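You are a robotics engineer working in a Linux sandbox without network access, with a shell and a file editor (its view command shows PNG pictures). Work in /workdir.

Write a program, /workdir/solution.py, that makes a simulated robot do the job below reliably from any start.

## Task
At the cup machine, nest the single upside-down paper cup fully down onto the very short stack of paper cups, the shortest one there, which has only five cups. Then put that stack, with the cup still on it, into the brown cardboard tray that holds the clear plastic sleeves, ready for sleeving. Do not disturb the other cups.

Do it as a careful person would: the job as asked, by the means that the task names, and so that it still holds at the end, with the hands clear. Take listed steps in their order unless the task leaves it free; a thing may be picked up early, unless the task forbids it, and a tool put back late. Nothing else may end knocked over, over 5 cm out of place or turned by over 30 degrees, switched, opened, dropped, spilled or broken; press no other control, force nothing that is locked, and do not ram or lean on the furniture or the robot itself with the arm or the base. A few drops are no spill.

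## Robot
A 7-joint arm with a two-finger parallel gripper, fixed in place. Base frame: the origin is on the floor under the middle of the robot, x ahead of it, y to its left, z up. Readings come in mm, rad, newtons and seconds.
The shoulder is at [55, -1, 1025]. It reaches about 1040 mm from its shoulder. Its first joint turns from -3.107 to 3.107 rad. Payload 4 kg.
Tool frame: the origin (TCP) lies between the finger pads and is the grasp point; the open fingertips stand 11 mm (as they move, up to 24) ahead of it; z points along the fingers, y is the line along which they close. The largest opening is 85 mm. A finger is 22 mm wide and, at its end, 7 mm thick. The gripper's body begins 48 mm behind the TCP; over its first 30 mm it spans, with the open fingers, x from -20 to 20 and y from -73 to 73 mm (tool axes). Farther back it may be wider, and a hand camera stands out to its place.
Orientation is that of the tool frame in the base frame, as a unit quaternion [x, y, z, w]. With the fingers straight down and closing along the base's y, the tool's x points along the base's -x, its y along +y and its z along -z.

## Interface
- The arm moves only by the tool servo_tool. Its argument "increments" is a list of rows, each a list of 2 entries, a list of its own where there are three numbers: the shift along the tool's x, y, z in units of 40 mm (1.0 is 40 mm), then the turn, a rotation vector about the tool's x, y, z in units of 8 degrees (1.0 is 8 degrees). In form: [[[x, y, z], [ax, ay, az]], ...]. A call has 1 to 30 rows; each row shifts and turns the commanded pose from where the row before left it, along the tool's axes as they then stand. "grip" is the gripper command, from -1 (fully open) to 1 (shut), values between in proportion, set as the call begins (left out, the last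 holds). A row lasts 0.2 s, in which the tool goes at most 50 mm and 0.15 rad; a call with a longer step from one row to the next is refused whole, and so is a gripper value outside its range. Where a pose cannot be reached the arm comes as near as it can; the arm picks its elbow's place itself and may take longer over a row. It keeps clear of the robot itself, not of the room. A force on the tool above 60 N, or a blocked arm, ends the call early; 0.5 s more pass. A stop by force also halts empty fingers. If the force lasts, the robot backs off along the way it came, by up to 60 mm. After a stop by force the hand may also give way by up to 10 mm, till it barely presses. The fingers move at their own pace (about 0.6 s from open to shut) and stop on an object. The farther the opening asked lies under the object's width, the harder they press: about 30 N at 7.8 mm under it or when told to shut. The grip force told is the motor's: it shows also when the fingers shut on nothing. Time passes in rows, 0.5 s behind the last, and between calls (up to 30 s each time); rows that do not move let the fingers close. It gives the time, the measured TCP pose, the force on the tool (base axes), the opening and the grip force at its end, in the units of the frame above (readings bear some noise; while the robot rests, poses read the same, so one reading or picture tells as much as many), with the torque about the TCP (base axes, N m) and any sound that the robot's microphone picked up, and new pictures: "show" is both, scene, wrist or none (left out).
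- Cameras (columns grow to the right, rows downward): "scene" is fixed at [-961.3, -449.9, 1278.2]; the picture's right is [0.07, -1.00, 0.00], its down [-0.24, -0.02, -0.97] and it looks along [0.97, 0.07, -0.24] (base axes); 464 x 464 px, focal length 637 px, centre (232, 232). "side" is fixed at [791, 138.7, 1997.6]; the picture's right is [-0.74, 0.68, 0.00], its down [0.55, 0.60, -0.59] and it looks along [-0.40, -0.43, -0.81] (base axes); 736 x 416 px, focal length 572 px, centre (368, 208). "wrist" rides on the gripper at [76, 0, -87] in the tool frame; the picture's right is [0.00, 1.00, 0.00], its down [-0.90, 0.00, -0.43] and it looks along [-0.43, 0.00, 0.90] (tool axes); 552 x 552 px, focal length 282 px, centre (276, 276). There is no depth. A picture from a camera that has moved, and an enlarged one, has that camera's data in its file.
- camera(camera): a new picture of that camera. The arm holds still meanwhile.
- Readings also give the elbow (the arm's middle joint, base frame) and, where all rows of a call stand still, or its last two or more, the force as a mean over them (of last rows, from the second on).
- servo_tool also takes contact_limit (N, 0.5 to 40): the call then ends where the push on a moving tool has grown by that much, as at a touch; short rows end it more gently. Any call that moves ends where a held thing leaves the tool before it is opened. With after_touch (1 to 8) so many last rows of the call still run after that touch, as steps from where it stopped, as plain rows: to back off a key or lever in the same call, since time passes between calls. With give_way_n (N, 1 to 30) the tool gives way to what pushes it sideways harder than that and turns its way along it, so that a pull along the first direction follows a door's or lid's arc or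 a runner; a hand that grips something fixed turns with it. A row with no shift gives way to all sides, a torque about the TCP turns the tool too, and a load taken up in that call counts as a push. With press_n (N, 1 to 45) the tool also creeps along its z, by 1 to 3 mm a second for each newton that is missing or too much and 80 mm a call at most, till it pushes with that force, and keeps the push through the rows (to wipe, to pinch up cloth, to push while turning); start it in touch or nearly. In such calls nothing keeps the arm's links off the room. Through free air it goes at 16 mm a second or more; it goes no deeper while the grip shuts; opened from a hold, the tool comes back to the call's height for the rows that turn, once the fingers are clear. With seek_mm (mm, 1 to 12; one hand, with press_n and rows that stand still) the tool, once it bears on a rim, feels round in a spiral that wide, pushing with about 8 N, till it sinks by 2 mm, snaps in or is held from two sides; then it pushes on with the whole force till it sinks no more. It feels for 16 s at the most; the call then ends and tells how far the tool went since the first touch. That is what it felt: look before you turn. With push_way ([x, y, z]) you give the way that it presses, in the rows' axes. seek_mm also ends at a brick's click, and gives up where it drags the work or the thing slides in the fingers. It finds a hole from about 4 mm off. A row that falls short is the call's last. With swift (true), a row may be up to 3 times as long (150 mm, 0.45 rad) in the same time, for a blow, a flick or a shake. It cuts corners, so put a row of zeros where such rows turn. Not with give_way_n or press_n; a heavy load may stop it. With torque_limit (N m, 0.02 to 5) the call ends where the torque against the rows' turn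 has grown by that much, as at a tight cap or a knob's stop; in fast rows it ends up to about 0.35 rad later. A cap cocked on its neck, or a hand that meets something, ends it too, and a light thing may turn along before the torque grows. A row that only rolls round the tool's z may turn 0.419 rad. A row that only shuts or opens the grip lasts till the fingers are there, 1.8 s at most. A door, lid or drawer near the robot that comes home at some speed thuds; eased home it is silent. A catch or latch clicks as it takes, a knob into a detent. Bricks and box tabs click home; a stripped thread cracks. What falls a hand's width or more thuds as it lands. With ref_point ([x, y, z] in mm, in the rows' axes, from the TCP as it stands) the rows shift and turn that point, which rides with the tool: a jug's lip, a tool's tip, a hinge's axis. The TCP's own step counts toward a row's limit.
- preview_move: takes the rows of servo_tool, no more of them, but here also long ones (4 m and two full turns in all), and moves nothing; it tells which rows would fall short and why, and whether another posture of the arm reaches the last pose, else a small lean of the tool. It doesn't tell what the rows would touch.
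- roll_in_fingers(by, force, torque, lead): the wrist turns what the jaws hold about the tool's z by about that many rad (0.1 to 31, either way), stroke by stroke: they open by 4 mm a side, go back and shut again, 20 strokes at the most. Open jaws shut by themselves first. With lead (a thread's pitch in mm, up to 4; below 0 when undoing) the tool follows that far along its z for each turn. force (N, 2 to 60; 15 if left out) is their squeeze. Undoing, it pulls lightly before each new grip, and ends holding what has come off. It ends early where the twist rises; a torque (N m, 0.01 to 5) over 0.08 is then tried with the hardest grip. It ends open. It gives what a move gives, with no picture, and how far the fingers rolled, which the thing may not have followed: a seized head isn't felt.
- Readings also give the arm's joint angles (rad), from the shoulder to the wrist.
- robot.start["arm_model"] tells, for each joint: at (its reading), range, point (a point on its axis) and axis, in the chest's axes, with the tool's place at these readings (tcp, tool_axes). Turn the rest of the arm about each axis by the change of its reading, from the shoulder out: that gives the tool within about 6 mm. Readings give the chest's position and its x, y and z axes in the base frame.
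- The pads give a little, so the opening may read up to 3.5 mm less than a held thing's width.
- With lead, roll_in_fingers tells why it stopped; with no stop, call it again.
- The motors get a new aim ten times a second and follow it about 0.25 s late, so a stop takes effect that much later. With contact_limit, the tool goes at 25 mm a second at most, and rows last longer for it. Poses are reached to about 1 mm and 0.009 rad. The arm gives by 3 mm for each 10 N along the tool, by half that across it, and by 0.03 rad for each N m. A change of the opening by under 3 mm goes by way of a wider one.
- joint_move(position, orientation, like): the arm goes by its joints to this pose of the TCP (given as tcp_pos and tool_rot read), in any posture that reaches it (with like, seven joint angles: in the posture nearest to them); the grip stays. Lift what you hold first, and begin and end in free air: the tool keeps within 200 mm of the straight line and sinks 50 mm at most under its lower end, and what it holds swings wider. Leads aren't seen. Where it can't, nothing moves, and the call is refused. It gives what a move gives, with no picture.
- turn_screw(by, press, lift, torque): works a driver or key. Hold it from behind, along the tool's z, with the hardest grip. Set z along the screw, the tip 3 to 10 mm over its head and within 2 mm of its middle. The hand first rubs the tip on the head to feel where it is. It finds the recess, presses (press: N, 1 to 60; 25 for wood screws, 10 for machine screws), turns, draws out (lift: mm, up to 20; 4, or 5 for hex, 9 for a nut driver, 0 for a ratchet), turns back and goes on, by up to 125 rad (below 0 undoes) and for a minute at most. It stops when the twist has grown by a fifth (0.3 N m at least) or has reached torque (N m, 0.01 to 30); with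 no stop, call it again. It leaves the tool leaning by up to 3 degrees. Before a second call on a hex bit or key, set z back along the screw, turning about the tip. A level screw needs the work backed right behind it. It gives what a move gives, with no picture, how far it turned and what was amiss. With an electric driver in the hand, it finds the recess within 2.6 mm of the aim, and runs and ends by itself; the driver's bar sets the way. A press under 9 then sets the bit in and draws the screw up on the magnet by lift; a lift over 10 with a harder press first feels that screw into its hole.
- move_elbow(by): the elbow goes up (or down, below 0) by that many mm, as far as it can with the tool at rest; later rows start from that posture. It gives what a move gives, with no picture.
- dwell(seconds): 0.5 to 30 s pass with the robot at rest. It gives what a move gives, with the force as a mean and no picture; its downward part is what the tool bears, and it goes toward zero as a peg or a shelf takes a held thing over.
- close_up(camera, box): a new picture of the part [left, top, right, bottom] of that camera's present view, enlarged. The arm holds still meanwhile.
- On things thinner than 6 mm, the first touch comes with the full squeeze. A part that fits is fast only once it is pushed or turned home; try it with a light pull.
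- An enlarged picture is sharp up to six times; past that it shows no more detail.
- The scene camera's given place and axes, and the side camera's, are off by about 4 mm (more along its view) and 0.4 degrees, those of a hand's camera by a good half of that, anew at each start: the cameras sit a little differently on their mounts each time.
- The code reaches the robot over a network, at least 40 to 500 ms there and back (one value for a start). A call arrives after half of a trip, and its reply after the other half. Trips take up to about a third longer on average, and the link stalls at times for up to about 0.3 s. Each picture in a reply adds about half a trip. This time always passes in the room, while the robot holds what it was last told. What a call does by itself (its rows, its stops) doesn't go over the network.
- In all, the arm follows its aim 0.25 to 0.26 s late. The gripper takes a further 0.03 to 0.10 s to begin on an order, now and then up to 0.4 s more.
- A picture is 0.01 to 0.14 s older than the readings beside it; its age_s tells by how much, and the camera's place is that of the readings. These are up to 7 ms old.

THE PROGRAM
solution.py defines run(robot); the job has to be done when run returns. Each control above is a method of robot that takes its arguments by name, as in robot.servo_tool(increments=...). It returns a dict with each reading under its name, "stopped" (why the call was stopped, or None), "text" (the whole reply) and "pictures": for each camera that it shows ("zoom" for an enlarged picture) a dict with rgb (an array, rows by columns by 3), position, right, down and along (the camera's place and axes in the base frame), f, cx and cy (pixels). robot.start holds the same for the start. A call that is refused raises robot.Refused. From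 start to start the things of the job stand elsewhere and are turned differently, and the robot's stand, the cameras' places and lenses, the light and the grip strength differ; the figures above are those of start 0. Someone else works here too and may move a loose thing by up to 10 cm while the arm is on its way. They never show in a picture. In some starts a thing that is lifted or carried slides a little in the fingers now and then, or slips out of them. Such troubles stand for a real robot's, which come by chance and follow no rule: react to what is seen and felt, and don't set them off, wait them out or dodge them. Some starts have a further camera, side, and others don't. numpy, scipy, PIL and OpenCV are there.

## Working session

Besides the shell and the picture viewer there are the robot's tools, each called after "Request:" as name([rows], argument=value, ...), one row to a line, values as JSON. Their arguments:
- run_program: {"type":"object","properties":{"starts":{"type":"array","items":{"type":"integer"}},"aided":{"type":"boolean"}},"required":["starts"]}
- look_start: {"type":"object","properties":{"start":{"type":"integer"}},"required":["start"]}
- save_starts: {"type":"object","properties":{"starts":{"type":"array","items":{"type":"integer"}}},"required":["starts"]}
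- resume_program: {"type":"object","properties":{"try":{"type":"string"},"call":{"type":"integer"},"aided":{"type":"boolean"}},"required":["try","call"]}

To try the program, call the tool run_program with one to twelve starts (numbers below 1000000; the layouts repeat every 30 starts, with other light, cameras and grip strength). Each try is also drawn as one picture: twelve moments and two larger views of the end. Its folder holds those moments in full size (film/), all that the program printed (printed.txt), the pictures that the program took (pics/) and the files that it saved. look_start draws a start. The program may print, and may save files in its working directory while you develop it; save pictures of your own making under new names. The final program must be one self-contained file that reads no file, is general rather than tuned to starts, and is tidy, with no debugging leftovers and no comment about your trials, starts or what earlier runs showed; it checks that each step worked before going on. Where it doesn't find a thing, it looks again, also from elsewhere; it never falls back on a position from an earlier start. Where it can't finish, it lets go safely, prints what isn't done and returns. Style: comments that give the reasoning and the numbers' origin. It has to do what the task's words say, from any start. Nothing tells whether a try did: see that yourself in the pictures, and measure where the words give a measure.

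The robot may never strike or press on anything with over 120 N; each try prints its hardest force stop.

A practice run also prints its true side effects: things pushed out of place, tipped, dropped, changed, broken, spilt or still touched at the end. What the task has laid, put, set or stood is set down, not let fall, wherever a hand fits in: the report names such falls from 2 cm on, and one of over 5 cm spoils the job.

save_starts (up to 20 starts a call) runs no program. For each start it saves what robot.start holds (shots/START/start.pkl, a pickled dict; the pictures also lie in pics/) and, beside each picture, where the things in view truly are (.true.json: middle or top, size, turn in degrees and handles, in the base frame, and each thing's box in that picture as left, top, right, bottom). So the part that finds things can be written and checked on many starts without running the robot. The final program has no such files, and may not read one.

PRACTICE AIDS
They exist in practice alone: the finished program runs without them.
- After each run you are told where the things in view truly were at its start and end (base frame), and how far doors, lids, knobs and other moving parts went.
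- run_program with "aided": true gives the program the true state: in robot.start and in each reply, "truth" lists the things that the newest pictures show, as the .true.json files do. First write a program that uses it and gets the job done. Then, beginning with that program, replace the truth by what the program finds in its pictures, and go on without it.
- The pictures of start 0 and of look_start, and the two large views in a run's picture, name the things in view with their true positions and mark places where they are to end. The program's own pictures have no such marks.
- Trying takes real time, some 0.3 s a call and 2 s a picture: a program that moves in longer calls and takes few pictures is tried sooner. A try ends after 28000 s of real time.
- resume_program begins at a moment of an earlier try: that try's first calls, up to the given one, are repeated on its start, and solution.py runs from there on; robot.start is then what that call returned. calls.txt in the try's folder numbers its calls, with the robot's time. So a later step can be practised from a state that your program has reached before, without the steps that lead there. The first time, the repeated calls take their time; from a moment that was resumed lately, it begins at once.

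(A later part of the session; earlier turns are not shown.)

```bash
cd /workdir; cat > dump.py <<'E'
import json,pickle,glob
for s in range(30):
    d=pickle.load(open(f'shots/{s}/start.pkl','rb'))
    print('==',s,d['tcp_pos'],d['tool_rot'],d['joint angles'],d['chest position'],list(d['pictures']))
    seen={}
    for f in glob.glob(f'shots/{s}/pics/*.true.json'):
        for t in json.load(open(f))['things']:
            seen[(t['name'],tuple(t['centre']))]=t
    for k,t in sorted(seen.items()):
        print('   ',t['name'],t['centre'],t.get('size'),t.get('yaw'),t.get('foot_top_z'))
E
python3 dump.py | head -330
```

```text
== 0 [-10.7, -376.0, 1149.6] [0.0, 1.0, 0.0, 0.0] [-1.428, 0.164, 0.414, 1.358, -0.066, 1.634, -1.309] [0.1, -0.1, 1024.9] ['scene', 'wrist', 'side']
    cardboard tray [128.0, -612.0, 784.0] [241.0, 316.0, 67.0] -135.0 [750.0, 817.0]
    cup shell stack [275.0, -711.0, 1180.0] [45.0, 44.0, 281.0] -135.0 [1040.0, 1321.0]
    main switch [-68.0, -710.0, 1310.0] None None None
    paper cup stack [241.0, -483.0, 815.0] [52.0, 51.0, 130.0] 174.0 [750.0, 880.0]
    paper cup stack [259.0, -434.0, 815.0] [51.0, 51.0, 130.0] 134.0 [750.0, 880.0]
    paper cup stack [306.0, -601.0, 916.0] [51.0, 51.0, 147.0] 119.0 [842.0, 989.0]
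    paper cup stack [569.0, -389.0, 970.0] [50.0, 50.0, 71.0] 37.0 [935.0, 1006.0]
    top cup [242.0, -483.0, 859.0] [49.0, 49.0, 50.0] 174.0 [834.0, 884.0]
    top cup [259.0, -434.0, 859.0] [49.0, 49.0, 50.0] 134.0 [834.0, 884.0]
    top cup [306.0, -601.0, 968.0] [49.0, 49.0, 50.0] 119.0 [943.0, 993.0]
    top cup [323.0, -353.0, 876.0] [49.0, 49.0, 50.0] -105.0 [851.0, 901.0]
    top cup [336.0, -472.0, 918.0] [49.0, 49.0, 50.0] -80.0 [893.0, 943.0]
    top cup [336.0, -410.0, 880.0] [49.0, 49.0, 50.0] -135.0 [855.0, 905.0]
== 1 [-67.0, -370.2, 1117.0] [0.0, 1.0, 0.0, 0.0] [-1.904, 0.185, 0.002, 1.424, 0.0, 1.532, -1.236] [-0.0, 0.0, 1024.7] ['scene', 'wrist', 'side']
    cardboard tray [93.0, -648.0, 784.0] [241.0, 316.0, 67.0] -135.0 [750.0, 817.0]
    main switch [-103.0, -745.0, 1310.0] None None None
    paper cup stack [205.0, -518.0, 815.0] [52.0, 51.0, 130.0] 174.0 [750.0, 880.0]
    paper cup stack [224.0, -470.0, 815.0] [51.0, 51.0, 130.0] 134.0 [750.0, 880.0]
    paper cup stack [517.0, -394.0, 970.0] [50.0, 50.0, 71.0] 27.0 [935.0, 1006.0]
    top cup [206.0, -518.0, 859.0] [49.0, 49.0, 50.0] 174.0 [834.0, 884.0]
    top cup [224.0, -470.0, 859.0] [49.0, 49.0, 50.0] 134.0 [834.0, 884.0]
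    top cup [288.0, -389.0, 876.0] [49.0, 49.0, 50.0] -105.0 [851.0, 901.0]
    top cup [301.0, -507.0, 918.0] [49.0, 49.0, 50.0] -80.0 [893.0, 943.0]
    top cup [301.0, -446.0, 880.0] [49.0, 49.0, 50.0] -135.0 [855.0, 905.0]
== 2 [376.5, 2.3, 1161.4] [0.0, 1.0, 0.0, 0.001] [-1.969, -0.447, -1.269, 1.459, -0.438, 1.801, -2.517] [-0.0, 0.1, 1024.7] ['scene', 'wrist', 'side']
    cardboard tray [524.0, -392.0, 784.0] [241.0, 316.0, 67.0] -90.0 [750.0, 817.0]
    paper cup stack [477.0, -16.0, 821.0] [53.0, 53.0, 142.0] 106.0 [750.0, 892.0]
    paper cup stack [479.0, -70.0, 823.0] [52.0, 53.0, 147.0] -60.0 [750.0, 897.0]
    paper cup stack [529.0, -102.0, 825.0] [53.0, 52.0, 151.0] -90.0 [750.0, 901.0]
    paper cup stack [572.0, -147.0, 865.0] [52.0, 50.0, 147.0] -35.0 [792.0, 939.0]
    paper cup stack [627.0, -115.0, 886.0] [51.0, 52.0, 147.0] 60.0 [813.0, 960.0]
    paper cup stack [675.0, 71.0, 970.0] [50.0, 50.0, 71.0] -160.0 [935.0, 1006.0]
    paper cup stack [676.0, -96.0, 924.0] [51.0, 51.0, 147.0] -123.0 [851.0, 997.0]
    top cup [476.0, -18.0, 872.0] [49.0, 49.0, 50.0] 106.0 [847.0, 897.0]
    top cup [478.0, -72.0, 876.0] [49.0, 49.0, 50.0] -60.0 [851.0, 901.0]
    top cup [491.0, -174.0, 859.0] [49.0, 49.0, 50.0] 179.0 [834.0, 884.0]
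    top cup [528.0, -103.0, 880.0] [49.0, 49.0, 50.0] -90.0 [855.0, 905.0]
    top cup [571.0, -146.0, 918.0] [49.0, 49.0, 50.0] -35.0 [893.0, 943.0]
    top cup [579.0, -94.0, 880.0] [49.0, 49.0, 50.0] 180.0 [855.0, 905.0]
    top cup [627.0, -114.0, 939.0] [49.0, 49.0, 50.0] 60.0 [914.0, 964.0]
    top cup [676.0, -96.0, 977.0] [49.0, 49.0, 50.0] -123.0 [952.0, 1002.0]
== 3 [384.8, 251.8, 1171.6] [0.0, 1.0, 0.0, 0.0] [0.632, 0.241, -0.033, 1.178, 0.009, 1.723, 2.477] [0.0, -0.1, 1024.7] ['scene', 'wrist', 'side']
    cardboard tray [524.0, -342.0, 784.0] [241.0, 316.0, 67.0] -90.0 [750.0, 817.0]
    deck start button [717.0, 103.0, 955.0] None None None
    paper cup stack [477.0, 34.0, 821.0] [53.0, 53.0, 142.0] 106.0 [750.0, 892.0]
    paper cup stack [479.0, -20.0, 823.0] [52.0, 53.0, 147.0] -60.0 [750.0, 897.0]
    paper cup stack [510.0, 553.0, 903.0] [51.0, 51.0, 147.0] -61.0 [830.0, 976.0]
    paper cup stack [563.0, 440.0, 809.0] [51.0, 51.0, 117.0] 130.0 [750.0, 867.0]
    paper cup stack [563.0, 440.0, 895.0] [51.0, 51.0, 147.0] 130.0 [821.0, 968.0]
    paper cup stack [660.0, 138.0, 970.0] [50.0, 50.0, 71.0] -66.0 [935.0, 1006.0]
    top cup [280.0, 535.0, 876.0] [49.0, 49.0, 50.0] 111.0 [851.0, 901.0]
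    top cup [385.0, 545.0, 876.0] [49.0, 49.0, 50.0] -115.0 [851.0, 901.0]
    top cup [476.0, 32.0, 872.0] [49.0, 49.0, 50.0] 106.0 [847.0, 897.0]
    top cup [478.0, -22.0, 876.0] [49.0, 49.0, 50.0] -60.0 [851.0, 901.0]
    top cup [510.0, 200.0, 775.0] [49.0, 49.0, 50.0] -90.0 [750.0, 800.0]
    top cup [510.0, 553.0, 956.0] [49.0, 49.0, 50.0] -61.0 [931.0, 981.0]
    top cup [528.0, -53.0, 880.0] [49.0, 49.0, 50.0] -90.0 [855.0, 905.0]
    top cup [563.0, 440.0, 947.0] [49.0, 49.0, 50.0] 130.0 [922.0, 972.0]
== 4 [-64.0, -370.8, 1117.0] [0.0, 1.0, 0.0, 0.0] [-1.895, 0.183, 0.003, 1.426, 0.0, 1.532, -1.244] [0.0, -0.1, 1024.7] ['scene', 'wrist', 'side']
    cardboard tray [93.0, -648.0, 784.0] [241.0, 316.0, 67.0] -135.0 [750.0, 817.0]
    paper cup stack [205.0, -518.0, 815.0] [52.0, 51.0, 130.0] 174.0 [750.0, 880.0]
    paper cup stack [224.0, -470.0, 815.0] [51.0, 51.0, 130.0] 134.0 [750.0, 880.0]
    paper cup stack [513.0, -404.0, 970.0] [50.0, 50.0, 71.0] 39.0 [935.0, 1006.0]
    top cup [206.0, -518.0, 859.0] [49.0, 49.0, 50.0] 174.0 [834.0, 884.0]
    top cup [224.0, -470.0, 859.0] [49.0, 49.0, 50.0] 134.0 [834.0, 884.0]
    top cup [288.0, -389.0, 876.0] [49.0, 49.0, 50.0] -105.0 [851.0, 901.0]
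    top cup [301.0, -507.0, 918.0] [49.0, 49.0, 50.0] -80.0 [893.0, 943.0]
    top cup [301.0, -446.0, 880.0] [49.0, 49.0, 50.0] -135.0 [855.0, 905.0]
== 5 [285.2, -245.4, 1144.9] [0.0, 1.0, 0.0, 0.0] [-0.81, 0.044, 0.023, 1.497, -0.002, 1.6, -2.309] [0.1, -0.1, 1024.9] ['scene', 'wrist', 'side']
    cardboard tray [524.0, -392.0, 784.0] [241.0, 316.0, 67.0] -90.0 [750.0, 817.0]
    paper cup stack [479.0, -70.0, 823.0] [52.0, 53.0, 147.0] -60.0 [750.0, 897.0]
    paper cup stack [490.0, -174.0, 815.0] [51.0, 51.0, 130.0] 179.0 [750.0, 880.0]
    paper cup stack [512.0, -222.0, 815.0] [52.0, 51.0, 130.0] -141.0 [750.0, 880.0]
    paper cup stack [529.0, -102.0, 825.0] [53.0, 52.0, 151.0] -90.0 [750.0, 901.0]
    paper cup stack [572.0, -147.0, 865.0] [52.0, 50.0, 147.0] -35.0 [792.0, 939.0]
    paper cup stack [642.0, -259.0, 916.0] [51.0, 51.0, 147.0] 164.0 [842.0, 989.0]
    paper cup stack [668.0, 70.0, 970.0] [50.0, 50.0, 71.0] 72.0 [935.0, 1006.0]
    top cup [476.0, -18.0, 872.0] [49.0, 49.0, 50.0] 106.0 [847.0, 897.0]
    top cup [478.0, -72.0, 876.0] [49.0, 49.0, 50.0] -60.0 [851.0, 901.0]
    top cup [491.0, -174.0, 859.0] [49.0, 49.0, 50.0] 179.0 [834.0, 884.0]
    top cup [512.0, -221.0, 859.0] [49.0, 49.0, 50.0] -141.0 [834.0, 884.0]
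    top cup [528.0, -103.0, 880.0] [49.0, 49.0, 50.0] -90.0 [855.0, 905.0]
    top cup [571.0, -146.0, 918.0] [49.0, 49.0, 50.0] -35.0 [893.0, 943.0]
    top cup [627.0, -114.0, 939.0] [49.0, 49.0, 50.0] 60.0 [914.0, 964.0]
    top cup [642.0, -259.0, 968.0] [49.0, 49.0, 50.0] 164.0 [943.0, 993.0]
== 6 [385.5, -250.3, 1155.0] [0.0, 1.0, 0.0, 0.0] [-0.422, 0.234, 0.328, 1.248, -0.075, 1.67, -2.409] [-0.1, 0.1, 1024.9] ['scene', 'wrist', 'side']
    cardboard tray [164.0, -648.0, 784.0] [241.0, 316.0, 67.0] -135.0 [750.0, 817.0]
    deck start button [615.0, -469.0, 955.0] None None None
    paper cup stack [360.0, -388.0, 823.0] [52.0, 53.0, 147.0] -105.0 [750.0, 897.0]
    paper cup stack [371.0, -508.0, 865.0] [52.0, 50.0, 147.0] -80.0 [792.0, 939.0]
    paper cup stack [373.0, -445.0, 825.0] [53.0, 52.0, 151.0] -135.0 [750.0, 901.0]
    paper cup stack [397.0, -349.0, 821.0] [53.0, 53.0, 142.0] 61.0 [750.0, 892.0]
    paper cup stack [434.0, -525.0, 886.0] [51.0, 52.0, 147.0] 15.0 [813.0, 960.0]
    paper cup stack [589.0, -395.0, 970.0] [50.0, 50.0, 71.0] 27.0 [935.0, 1006.0]
    top cup [295.0, -470.0, 859.0] [49.0, 49.0, 50.0] 134.0 [834.0, 884.0]
    top cup [359.0, -389.0, 876.0] [49.0, 49.0, 50.0] -105.0 [851.0, 901.0]
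    top cup [371.0, -507.0, 918.0] [49.0, 49.0, 50.0] -80.0 [893.0, 943.0]
    top cup [371.0, -446.0, 880.0] [49.0, 49.0, 50.0] -135.0 [855.0, 905.0]
    top cup [395.0, -349.0, 872.0] [49.0, 49.0, 50.0] 61.0 [847.0, 897.0]
    top cup [414.0, -476.0, 880.0] [49.0, 49.0, 50.0] 135.0 [855.0, 905.0]
    top cup [434.0, -524.0, 939.0] [49.0, 49.0, 50.0] 15.0 [914.0, 964.0]
    top cup [481.0, -546.0, 977.0] [49.0, 49.0, 50.0] -168.0 [952.0, 1002.0]
== 7 [456.7, -53.1, 1117.2] [0.0, 1.0, 0.0, 0.0] [0.799, 0.602, 1.714, 1.428, -0.609, 1.77, -2.335] [-0.0, 0.0, 1024.8] ['scene', 'wrist', 'side']
    cardboard tray [128.0, -612.0, 784.0] [241.0, 316.0, 67.0] -135.0 [750.0, 817.0]
    counted cup stack [576.0, 180.0, 823.0] [50.0, 50.0, 147.0] 66.0 [750.0, 897.0]
    counted cup stack [658.0, 113.0, 823.0] [50.0, 50.0, 147.0] -160.0 [750.0, 897.0]
    paper cup stack [361.0, -314.0, 821.0] [53.0, 53.0, 142.0] 61.0 [750.0, 892.0]
    paper cup stack [552.0, -376.0, 970.0] [50.0, 50.0, 71.0] -9.0 [935.0, 1006.0]
    paper cup stack [710.0, -87.0, 809.0] [51.0, 51.0, 117.0] 85.0 [750.0, 867.0]
    paper cup stack [710.0, -87.0, 895.0] [51.0, 51.0, 147.0] 85.0 [821.0, 968.0]
    paper cup stack [752.0, 31.0, 903.0] [51.0, 51.0, 147.0] -106.0 [830.0, 976.0]
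    top cup [323.0, -353.0, 876.0] [49.0, 49.0, 50.0] -105.0 [851.0, 901.0]
    top cup [359.0, -314.0, 872.0] [49.0, 49.0, 50.0] 61.0 [847.0, 897.0]
    top cup [502.0, -219.0, 775.0] [49.0, 49.0, 50.0] -135.0 [750.0, 800.0]
    top cup [502.0, 247.0, 876.0] [49.0, 49.0, 50.0] -135.0 [851.0, 901.0]
    top cup [576.0, 180.0, 876.0] [49.0, 49.0, 50.0] 66.0 [851.0, 901.0]
    top cup [658.0, 113.0, 876.0] [49.0, 49.0, 50.0] -160.0 [851.0, 901.0]
    top cup [709.0, -87.0, 947.0] [49.0, 49.0, 50.0] 85.0 [922.0, 972.0]
    top cup [752.0, 30.0, 956.0] [49.0, 49.0, 50.0] -106.0 [931.0, 981.0]
== 8 [279.4, -252.1, 1205.4] [0.0, 1.0, 0.0, 0.0] [-0.4, 0.059, 0.506, 1.293, -0.03, 1.796, -2.243] [-0.1, -0.1, 1024.7] ['scene', 'wrist', 'side']
    cardboard tray [93.0, -648.0, 784.0] [241.0, 316.0, 67.0] -135.0 [750.0, 817.0]
    paper cup stack [289.0, -388.0, 823.0] [52.0, 53.0, 147.0] -105.0 [750.0, 897.0]
    paper cup stack [301.0, -508.0, 865.0] [52.0, 50.0, 147.0] -80.0 [792.0, 939.0]
    paper cup stack [302.0, -445.0, 825.0] [53.0, 52.0, 151.0] -135.0 [750.0, 901.0]
    paper cup stack [326.0, -349.0, 821.0] [53.0, 53.0, 142.0] 61.0 [750.0, 892.0]
    paper cup stack [363.0, -525.0, 886.0] [51.0, 52.0, 147.0] 15.0 [813.0, 960.0]
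    paper cup stack [410.0, -546.0, 924.0] [51.0, 51.0, 147.0] -168.0 [851.0, 997.0]
    paper cup stack [524.0, -401.0, 970.0] [50.0, 50.0, 71.0] -141.0 [935.0, 1006.0]
    top cup [224.0, -470.0, 859.0] [49.0, 49.0, 50.0] 134.0 [834.0, 884.0]
    top cup [288.0, -389.0, 876.0] [49.0, 49.0, 50.0] -105.0 [851.0, 901.0]
    top cup [301.0, -507.0, 918.0] [49.0, 49.0, 50.0] -80.0 [893.0, 943.0]
    top cup [301.0, -446.0, 880.0] [49.0, 49.0, 50.0] -135.0 [855.0, 905.0]
    top cup [324.0, -349.0, 872.0] [49.0, 49.0, 50.0] 61.0 [847.0, 897.0]
    top cup [343.0, -476.0, 880.0] [49.0, 49.0, 50.0] 135.0 [855.0, 905.0]
    top cup [363.0, -524.0, 939.0] [49.0, 49.0, 50.0] 15.0 [914.0, 964.0]
    top cup [410.0, -546.0, 977.0] [49.0, 49.0, 50.0] -168.0 [952.0, 1002.0]
== 9 [43.9, -373.7, 1145.7] [0.0, 1.0, 0.0, 0.0] [-1.258, 0.141, 0.435, 1.396, -0.059, 1.616, -1.456] [0.1, 0.0, 1024.9] ['scene', 'wrist', 'side']
    cardboard tray [58.0, -612.0, 784.0] [241.0, 316.0, 67.0] -135.0 [750.0, 817.0]
    cup shell stack [204.0, -711.0, 1180.0] [45.0, 44.0, 281.0] -135.0 [1040.0, 1321.0]
    paper cup stack [170.0, -483.0, 815.0] [52.0, 51.0, 130.0] 174.0 [750.0, 880.0]
    paper cup stack [189.0, -434.0, 815.0] [51.0, 51.0, 130.0] 134.0 [750.0, 880.0]
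    paper cup stack [235.0, -601.0, 916.0] [51.0, 51.0, 147.0] 119.0 [842.0, 989.0]
    paper cup stack [265.0, -473.0, 865.0] [52.0, 50.0, 147.0] -80.0 [792.0, 939.0]
    paper cup stack [492.0, -393.0, 970.0] [50.0, 50.0, 71.0] -136.0 [935.0, 1006.0]
    top cup [171.0, -483.0, 859.0] [49.0, 49.0, 50.0] 174.0 [834.0, 884.0]
    top cup [189.0, -435.0, 859.0] [49.0, 49.0, 50.0] 134.0 [834.0, 884.0]
    top cup [236.0, -601.0, 968.0] [49.0, 49.0, 50.0] 119.0 [943.0, 993.0]
    top cup [252.0, -353.0, 876.0] [49.0, 49.0, 50.0] -105.0 [851.0, 901.0]
    top cup [265.0, -472.0, 918.0] [49.0, 49.0, 50.0] -80.0 [893.0, 943.0]
    top cup [265.0, -410.0, 880.0] [49.0, 49.0, 50.0] -135.0 [855.0, 905.0]
    top cup [289.0, -314.0, 872.0] [49.0, 49.0, 50.0] 61.0 [847.0, 897.0]
    top cup [308.0, -441.0, 880.0] [49.0, 49.0, 50.0] 135.0 [855.0, 905.0]
    top cup [327.0, -488.0, 939.0] [49.0, 49.0, 50.0] 15.0 [914.0, 964.0]
== 10 [375.2, 32.4, 1184.6] [0.001, 1.0, 0.0, 0.001] [1.939, -0.394, 1.274, 1.428, 0.389, 1.815, 2.552] [0.2, -0.1, 1024.8] ['scene', 'wrist', 'side']
    cardboard tray [524.0, -392.0, 784.0] [241.0, 316.0, 67.0] -90.0 [750.0, 817.0]
    deck start button [717.0, 53.0, 955.0] None None None
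    paper cup stack [477.0, -16.0, 821.0] [53.0, 53.0, 142.0] 106.0 [750.0, 892.0]
    paper cup stack [479.0, -70.0, 823.0] [52.0, 53.0, 147.0] -60.0 [750.0, 897.0]
    paper cup stack [529.0, -102.0, 825.0] [53.0, 52.0, 151.0] -90.0 [750.0, 901.0]
    paper cup stack [572.0, -147.0, 865.0] [52.0, 50.0, 147.0] -35.0 [792.0, 939.0]
    paper cup stack [627.0, -115.0, 886.0] [51.0, 52.0, 147.0] 60.0 [813.0, 960.0]
    paper cup stack [660.0, 81.0, 970.0] [50.0, 50.0, 71.0] -162.0 [935.0, 1006.0]
    top cup [476.0, -18.0, 872.0] [49.0, 49.0, 50.0] 106.0 [847.0, 897.0]
    top cup [478.0, -72.0, 876.0] [49.0, 49.0, 50.0] -60.0 [851.0, 901.0]
    top cup [491.0, -174.0, 859.0] [49.0, 49.0, 50.0] 179.0 [834.0, 884.0]
    top cup [528.0, -103.0, 880.0] [49.0, 49.0, 50.0] -90.0 [855.0, 905.0]
    top cup [571.0, -146.0, 918.0] [49.0, 49.0, 50.0] -35.0 [893.0, 943.0]
    top cup [579.0, -94.0, 880.0] [49.0, 49.0, 50.0] 180.0 [855.0, 905.0]
    top cup [627.0, -114.0, 939.0] [49.0, 49.0, 50.0] 60.0 [914.0, 964.0]
    top cup [676.0, -96.0, 977.0] [49.0, 49.0, 50.0] -123.0 [952.0, 1002.0]
== 11 [363.7, 240.1, 1161.8] [0.0, 1.0, 0.0, 0.0] [0.653, 0.178, -0.016, 1.288, 0.003, 1.674, 2.473] [-0.0, -0.0, 1024.9] ['scene', 'wrist', 'side']
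    cardboard tray [474.0, -392.0, 784.0] [241.0, 316.0, 67.0] -90.0 [750.0, 817.0]
    counted cup stack [230.0, 485.0, 823.0] [50.0, 50.0, 147.0] 111.0 [750.0, 897.0]
    counted cup stack [335.0, 495.0, 823.0] [50.0, 50.0, 147.0] -115.0 [750.0, 897.0]
    deck start button [667.0, 53.0, 955.0] None None None
    paper cup stack [427.0, -16.0, 821.0] [53.0, 53.0, 142.0] 106.0 [750.0, 892.0]
    paper cup stack [460.0, 503.0, 903.0] [51.0, 51.0, 147.0] -61.0 [830.0, 976.0]
    paper cup stack [513.0, 390.0, 809.0] [51.0, 51.0, 117.0] 130.0 [750.0, 867.0]
    paper cup stack [513.0, 390.0, 895.0] [51.0, 51.0, 147.0] 130.0 [821.0, 968.0]
    paper cup stack [623.0, 80.0, 970.0] [50.0, 50.0, 71.0] 127.0 [935.0, 1006.0]
    top cup [230.0, 485.0, 876.0] [49.0, 49.0, 50.0] 111.0 [851.0, 901.0]
    top cup [335.0, 495.0, 876.0] [49.0, 49.0, 50.0] -115.0 [851.0, 901.0]
    top cup [426.0, -18.0, 872.0] [49.0, 49.0, 50.0] 106.0 [847.0, 897.0]
    top cup [428.0, -72.0, 876.0] [49.0, 49.0, 50.0] -60.0 [851.0, 901.0]
    top cup [460.0, 150.0, 775.0] [49.0, 49.0, 50.0] -90.0 [750.0, 800.0]
    top cup [460.0, 503.0, 956.0] [49.0, 49.0, 50.0] -61.0 [931.0, 981.0]
    top cup [513.0, 390.0, 947.0] [49.0, 49.0, 50.0] 130.0 [922.0, 972.0]
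== 12 [272.6, -259.2, 1152.1] [0.0, 1.0, 0.0, 0.0] [-0.869, 0.049, 0.021, 1.468, -0.002, 1.623, -2.251] [-0.1, -0.1, 1024.8] ['scene', 'wrist', 'side']
    cardboard tray [93.0, -648.0, 784.0] [241.0, 316.0, 67.0] -135.0 [750.0, 817.0]
    paper cup stack [289.0, -388.0, 823.0] [52.0, 53.0, 147.0] -105.0 [750.0, 897.0]
    paper cup stack [301.0, -508.0, 865.0] [52.0, 50.0, 147.0] -80.0 [792.0, 939.0]
    paper cup stack [302.0, -445.0, 825.0] [53.0, 52.0, 151.0] -135.0 [750.0, 901.0]
    paper cup stack [326.0, -349.0, 821.0] [53.0, 53.0, 142.0] 61.0 [750.0, 892.0]
    paper cup stack [363.0, -525.0, 886.0] [51.0, 52.0, 147.0] 15.0 [813.0, 960.0]
    paper cup stack [410.0, -546.0, 924.0] [51.0, 51.0, 147.0] -168.0 [851.0, 997.0]
    paper cup stack [529.0, -424.0, 970.0] [50.0, 50.0, 71.0] 96.0 [935.0, 1006.0]
    top cup [224.0, -470.0, 859.0] [49.0, 49.0, 50.0] 134.0 [834.0, 884.0]
    top cup [288.0, -389.0, 876.0] [49.0, 49.0, 50.0] -105.0 [851.0, 901.0]
    top cup [301.0, -507.0, 918.0] [49.0, 49.0, 50.0] -80.0 [893.0, 943.0]
    top cup [301.0, -446.0, 880.0] [49.0, 49.0, 50.0] -135.0 [855.0, 905.0]
    top cup [324.0, -349.0, 872.0] [49.0, 49.0, 50.0] 61.0 [847.0, 897.0]
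    top cup [343.0, -476.0, 880.0] [49.0, 49.0, 50.0] 135.0 [855.0, 905.0]
    top cup [363.0, -524.0, 939.0] [49.0, 49.0, 50.0] 15.0 [914.0, 964.0]
    top cup [410.0, -546.0, 977.0] [49.0, 49.0, 50.0] -168.0 [952.0, 1002.0]
== 13 [238.3, -291.0, 1196.6] [0.0, 1.0, 0.0, 0.0] [-0.642, 0.073, 0.431, 1.307, -0.031, 1.768, -2.075] [0.1, 0.0, 1024.8] ['scene', 'wrist', 'side']
    cardboard tray [93.0, -648.0, 784.0] [241.0, 316.0, 67.0] -135.0 [750.0, 817.0]
    paper cup stack [289.0, -388.0, 823.0] [52.0, 53.0, 147.0] -105.0 [750.0, 897.0]
    paper cup stack [301.0, -508.0, 865.0] [52.0, 50.0, 147.0] -80.0 [792.0, 939.0]
    paper cup stack [302.0, -445.0, 825.0] [53.0, 52.0, 151.0] -135.0 [750.0, 901.0]
    paper cup stack [326.0, -349.0, 821.0] [53.0, 53.0, 142.0] 61.0 [750.0, 892.0]
    paper cup stack [363.0, -525.0, 886.0] [51.0, 52.0, 147.0] 15.0 [813.0, 960.0]
    paper cup stack [524.0, -419.0, 970.0] [50.0, 50.0, 71.0] 19.0 [935.0, 1006.0]
    top cup [206.0, -518.0, 859.0] [49.0, 49.0, 50.0] 174.0 [834.0, 884.0]
    top cup [224.0, -470.0, 859.0] [49.0, 49.0, 50.0] 134.0 [834.0, 884.0]
    top cup [288.0, -389.0, 876.0] [49.0, 49.0, 50.0] -105.0 [851.0, 901.0]
    top cup [301.0, -507.0, 918.0] [49.0, 49.0, 50.0] -80.0 [893.0, 943.0]
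    top cup [301.0, -446.0, 880.0] [49.0, 49.0, 50.0] -135.0 [855.0, 905.0]
    top cup [324.0, -349.0, 872.0] [49.0, 49.0, 50.0] 61.0 [847.0, 897.0]
    top cup [343.0, -476.0, 880.0] [49.0, 49.0, 50.0] 135.0 [855.0, 905.0]
    top cup [363.0, -524.0, 939.0] [49.0, 49.0, 50.0] 15.0 [914.0, 964.0]
    top cup [410.0, -546.0, 977.0] [49.0, 49.0, 50.0] -168.0 [952.0, 1002.0]
== 14 [250.6, -280.5, 1215.8] [-0.001, 1.0, -0.001, 0.0] [-0.501, 0.079, 0.543, 1.241, -0.042, 1.833, -2.108] [-0.0, -0.1, 1024.9] ['scene', 'wrist', 'side']
    cardboard tray [58.0, -683.0, 784.0] [241.0, 316.0, 67.0] -135.0 [750.0, 817.0]
    deck start button [509.0, -505.0, 955.0] None None None
    paper cup stack [254.0, -424.0, 823.0] [52.0, 53.0, 147.0] -105.0 [750.0, 897.0]
    paper cup stack [265.0, -544.0, 865.0] [52.0, 50.0, 147.0] -80.0 [792.0, 939.0]
    paper cup stack [267.0, -481.0, 825.0] [53.0, 52.0, 151.0] -135.0 [750.0, 901.0]
    paper cup stack [291.0, -384.0, 821.0] [53.0, 53.0, 142.0] 61.0 [750.0, 892.0]
    paper cup stack [375.0, -581.0, 924.0] [51.0, 51.0, 147.0] -168.0 [851.0, 997.0]
    paper cup stack [466.0, -446.0, 970.0] [50.0, 50.0, 71.0] -130.0 [935.0, 1006.0]
    top cup [189.0, -505.0, 859.0] [49.0, 49.0, 50.0] 134.0 [834.0, 884.0]
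    top cup [252.0, -424.0, 876.0] [49.0, 49.0, 50.0] -105.0 [851.0, 901.0]
    top cup [265.0, -543.0, 918.0] [49.0, 49.0, 50.0] -80.0 [893.0, 943.0]
    top cup [265.0, -481.0, 880.0] [49.0, 49.0, 50.0] -135.0 [855.0, 905.0]
    top cup [289.0, -385.0, 872.0] [49.0, 49.0, 50.0] 61.0 [847.0, 897.0]
    top cup [308.0, -511.0, 880.0] [49.0, 49.0, 50.0] 135.0 [855.0, 905.0]
    top cup [327.0, -559.0, 939.0] [49.0, 49.0, 50.0] 15.0 [914.0, 964.0]
    top cup [375.0, -581.0, 977.0] [49.0, 49.0, 50.0] -168.0 [952.0, 1002.0]
== 15 [372.5, -269.4, 1156.9] [0.0, 1.0, 0.0, 0.0] [-0.513, 0.239, 0.279, 1.234, -0.066, 1.677, -2.363] [-0.1, -0.1, 1024.8] ['scene', 'wrist', 'side']
    cardboard tray [128.0, -612.0, 784.0] [241.0, 316.0, 67.0] -135.0 [750.0, 817.0]
    deck start button [580.0, -434.0, 955.0] None None None
    deck stop button [598.0, -416.0, 955.0] None None None
    paper cup stack [325.0, -353.0, 823.0] [52.0, 53.0, 147.0] -105.0 [750.0, 897.0]
    paper cup stack [361.0, -314.0, 821.0] [53.0, 53.0, 142.0] 61.0 [750.0, 892.0]
    paper cup stack [398.0, -489.0, 886.0] [51.0, 52.0, 147.0] 15.0 [813.0, 960.0]
    paper cup stack [446.0, -510.0, 924.0] [51.0, 51.0, 147.0] -168.0 [851.0, 997.0]
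    paper cup stack [553.0, -359.0, 970.0] [50.0, 50.0, 71.0] 27.0 [935.0, 1006.0]
    top cup [323.0, -353.0, 876.0] [49.0, 49.0, 50.0] -105.0 [851.0, 901.0]
    top cup [336.0, -472.0, 918.0] [49.0, 49.0, 50.0] -80.0 [893.0, 943.0]
    top cup [336.0, -410.0, 880.0] [49.0, 49.0, 50.0] -135.0 [855.0, 905.0]
    top cup [359.0, -314.0, 872.0] [49.0, 49.0, 50.0] 61.0 [847.0, 897.0]
    top cup [379.0, -440.0, 880.0] [49.0, 49.0, 50.0] 135.0 [855.0, 905.0]
    top cup [398.0, -488.0, 939.0] [49.0, 49.0, 50.0] 15.0 [914.0, 964.0]
    top cup [445.0, -510.0, 977.0] [49.0, 49.0, 50.0] -168.0 [952.0, 1002.0]
    top cup [450.0, -562.0, 993.0] [49.0, 49.0, 50.0] 92.0 [968.0, 1018.0]
== 16 [403.9, 169.2, 1117.2] [0.0, 1.0, 0.0, 0.0] [-0.093, 0.227, -0.707, 1.429, 0.147, 1.538, 2.536] [-0.1, -0.0, 1024.7] ['scene', 'wrist', 'side']
    cardboard tray [524.0, -442.0, 784.0] [241.0, 316.0, 67.0] -90.0 [750.0, 817.0]
    counted cup stack [385.0, 445.0, 823.0] [50.0, 50.0, 147.0] -115.0 [750.0, 897.0]
    deck start button [717.0, 3.0, 955.0] None None None
    deck stop button [717.0, 29.0, 955.0] None None None
    paper cup stack [477.0, -66.0, 821.0] [53.0, 53.0, 142.0] 106.0 [750.0, 892.0]
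    paper cup stack [510.0, 453.0, 903.0] [51.0, 51.0, 147.0] -61.0 [830.0, 976.0]
    paper cup stack [563.0, 340.0, 809.0] [51.0, 51.0, 117.0] 130.0 [750.0, 867.0]
    paper cup stack [563.0, 340.0, 895.0] [51.0, 51.0, 147.0] 130.0 [821.0, 968.0]
    paper cup stack [669.0, 18.0, 970.0] [50.0, 50.0, 71.0] 72.0 [935.0, 1006.0]
    top cup [280.0, 435.0, 876.0] [49.0, 49.0, 50.0] 111.0 [851.0, 901.0]
    top cup [385.0, 445.0, 876.0] [49.0, 49.0, 50.0] -115.0 [851.0, 901.0]
    top cup [476.0, -68.0, 872.0] [49.0, 49.0, 50.0] 106.0 [847.0, 897.0]
    top cup [478.0, -122.0, 876.0] [49.0, 49.0, 50.0] -60.0 [851.0, 901.0]
    top cup [510.0, 100.0, 775.0] [49.0, 49.0, 50.0] -90.0 [750.0, 800.0]
    top cup [510.0, 453.0, 956.0] [49.0, 49.0, 50.0] -61.0 [931.0, 981.0]
    top cup [563.0, 340.0, 947.0] [49.0, 49.0, 50.0] 130.0 [922.0, 972.0]
== 17 [350.3, 137.2, 1201.4] [0.0, 1.0, 0.0, 0.0] [0.445, 0.033, 0.007, 1.328, 0.0, 1.782, 2.704] [-0.0, 0.1, 1024.8] ['scene', 'wrist', 'side']
    cardboard tray [524.0, -392.0, 784.0] [241.0, 316.0, 67.0] -90.0 [750.0, 817.0]
    deck start button [717.0, 53.0, 955.0] None None None
    deck stop button [717.0, 79.0, 955.0] None None None
    paper cup stack [477.0, -16.0, 821.0] [53.0, 53.0, 142.0] 106.0 [750.0, 892.0]
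    paper cup stack [479.0, -70.0, 823.0] [52.0, 53.0, 147.0] -60.0 [750.0, 897.0]
    paper cup stack [563.0, 390.0, 895.0] [51.0, 51.0, 147.0] 130.0 [821.0, 968.0]
    paper cup stack [657.0, 67.0, 970.0] [50.0, 50.0, 71.0] -162.0 [935.0, 1006.0]
    top cup [476.0, -18.0, 872.0] [49.0, 49.0, 50.0] 106.0 [847.0, 897.0]
    top cup [478.0, -72.0, 876.0] [49.0, 49.0, 50.0] -60.0 [851.0, 901.0]
    top cup [528.0, -103.0, 880.0] [49.0, 49.0, 50.0] -90.0 [855.0, 905.0]
    top cup [563.0, 390.0, 947.0] [49.0, 49.0, 50.0] 130.0 [922.0, 972.0]
== 18 [349.1, -298.9, 1157.4] [0.0, 1.0, 0.0, 0.0] [-0.628, 0.248, 0.248, 1.22, -0.061, 1.682, -2.278] [-0.1, -0.1, 1024.7] ['scene', 'wrist', 'side']
    cardboard tray [524.0, -442.0, 784.0] [241.0, 316.0, 67.0] -90.0 [750.0, 817.0]
    cup shell stack [697.0, -408.0, 1180.0] [45.0, 44.0, 281.0] -90.0 [1040.0, 1321.0]
    paper cup stack [490.0, -224.0, 815.0] [51.0, 51.0, 130.0] 179.0 [750.0, 880.0]
    paper cup stack [512.0, -272.0, 815.0] [52.0, 51.0, 130.0] -141.0 [750.0, 880.0]
    paper cup stack [572.0, -197.0, 865.0] [52.0, 50.0, 147.0] -35.0 [792.0, 939.0]
    paper cup stack [642.0, -309.0, 916.0] [51.0, 51.0, 147.0] 164.0 [842.0, 989.0]
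    paper cup stack [669.0, 20.0, 970.0] [50.0, 50.0, 71.0] 72.0 [935.0, 1006.0]
    top cup [476.0, -68.0, 872.0] [49.0, 49.0, 50.0] 106.0 [847.0, 897.0]
    top cup [478.0, -122.0, 876.0] [49.0, 49.0, 50.0] -60.0 [851.0, 901.0]
    top cup [491.0, -224.0, 859.0] [49.0, 49.0, 50.0] 179.0 [834.0, 884.0]
    top cup [512.0, -271.0, 859.0] [49.0, 49.0, 50.0] -141.0 [834.0, 884.0]
    top cup [528.0, -153.0, 880.0] [49.0, 49.0, 50.0] -90.0 [855.0, 905.0]
    top cup [571.0, -196.0, 918.0] [49.0, 49.0, 50.0] -35.0 [893.0, 943.0]
    top cup [627.0, -164.0, 939.0] [49.0, 49.0, 50.0] 60.0 [914.0, 964.0]
    top cup [642.0, -309.0, 968.0] [49.0, 49.0, 50.0] 164.0 [943.0, 993.0]
    top cup [691.0, -291.0, 989.0] [49.0, 49.0, 50.0] 133.0 [964.0, 1014.0]
== 19 [370.5, 272.2, 1160.6] [0.0, 1.0, 0.0, 0.0] [0.689, 0.243, -0.037, 1.211, 0.009, 1.688, 2.417] [-0.1, -0.0, 1024.8] ['scene', 'wrist', 'side']
    cardboard tray [683.0, 129.0, 784.0] [241.0, 316.0, 67.0] -45.0 [750.0, 817.0]
    paper cup stack [384.0, 361.0, 821.0] [53.0, 53.0, 142.0] 151.0 [750.0, 892.0]
    paper cup stack [423.0, 325.0, 823.0] [52.0, 53.0, 147.0] -15.0 [750.0, 897.0]
    paper cup stack [460.0, 568.0, 970.0] [50.0, 50.0, 71.0] -109.0 [935.0, 1006.0]
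    paper cup stack [481.0, 338.0, 825.0] [53.0, 52.0, 151.0] -45.0 [750.0, 901.0]
    paper cup stack [543.0, 336.0, 865.0] [52.0, 50.0, 147.0] 10.0 [792.0, 939.0]
    paper cup stack [560.0, 398.0, 886.0] [51.0, 52.0, 147.0] 105.0 [813.0, 960.0]
    top cup [385.0, 360.0, 872.0] [49.0, 49.0, 50.0] 151.0 [847.0, 897.0]
    top cup [424.0, 323.0, 876.0] [49.0, 49.0, 50.0] -15.0 [851.0, 901.0]
    top cup [481.0, 336.0, 880.0] [49.0, 49.0, 50.0] -45.0 [855.0, 905.0]
    top cup [505.0, 259.0, 859.0] [49.0, 49.0, 50.0] -136.0 [834.0, 884.0]
    top cup [511.0, 379.0, 880.0] [49.0, 49.0, 50.0] -135.0 [855.0, 905.0]
    top cup [543.0, 336.0, 918.0] [49.0, 49.0, 50.0] 10.0 [893.0, 943.0]
    top cup [553.0, 242.0, 859.0] [49.0, 49.0, 50.0] -96.0 [834.0, 884.0]
    top cup [559.0, 398.0, 939.0] [49.0, 49.0, 50.0] 105.0 [914.0, 964.0]
    top cup [581.0, 445.0, 977.0] [49.0, 49.0, 50.0] -78.0 [952.0, 1002.0]
== 20 [-9.7, -376.2, 1117.0] [0.0, 1.0, 0.0, 0.0] [-1.758, 0.164, 0.002, 1.45, 0.0, 1.527, -1.384] [-0.1, 0.0, 1024.8] ['scene', 'wrist', 'side']
    cardboard tray [22.0, -648.0, 784.0] [241.0, 316.0, 67.0] -135.0 [750.0, 817.0]
    paper cup stack [135.0, -518.0, 815.0] [52.0, 51.0, 130.0] 174.0 [750.0, 880.0]
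    paper cup stack [153.0, -470.0, 815.0] [51.0, 51.0, 130.0] 134.0 [750.0, 880.0]
    paper cup stack [219.0, -388.0, 823.0] [52.0, 53.0, 147.0] -105.0 [750.0, 897.0]
    paper cup stack [230.0, -508.0, 865.0] [52.0, 50.0, 147.0] -80.0 [792.0, 939.0]
    paper cup stack [231.0, -445.0, 825.0] [53.0, 52.0, 151.0] -135.0 [750.0, 901.0]
    paper cup stack [471.0, -417.0, 970.0] [50.0, 50.0, 71.0] 117.0 [935.0, 1006.0]
    top cup [136.0, -518.0, 859.0] [49.0, 49.0, 50.0] 174.0 [834.0, 884.0]
    top cup [153.0, -470.0, 859.0] [49.0, 49.0, 50.0] 134.0 [834.0, 884.0]
    top cup [200.0, -637.0, 968.0] [49.0, 49.0, 50.0] 119.0 [943.0, 993.0]
```

```bash
cd /workdir; python3 -c "
import cv2,numpy as np
for c in ['side','scene','wrist']:
    im=cv2.imread(f'shots/0/pics/000_{c}.png'); cv2.imwrite(f'pics/s0_{c}.png',cv2.resize(im,None,fx=2.2,fy=2.2,interpolation=cv2.INTER_CUBIC))
"
```

```text
(no output)
```

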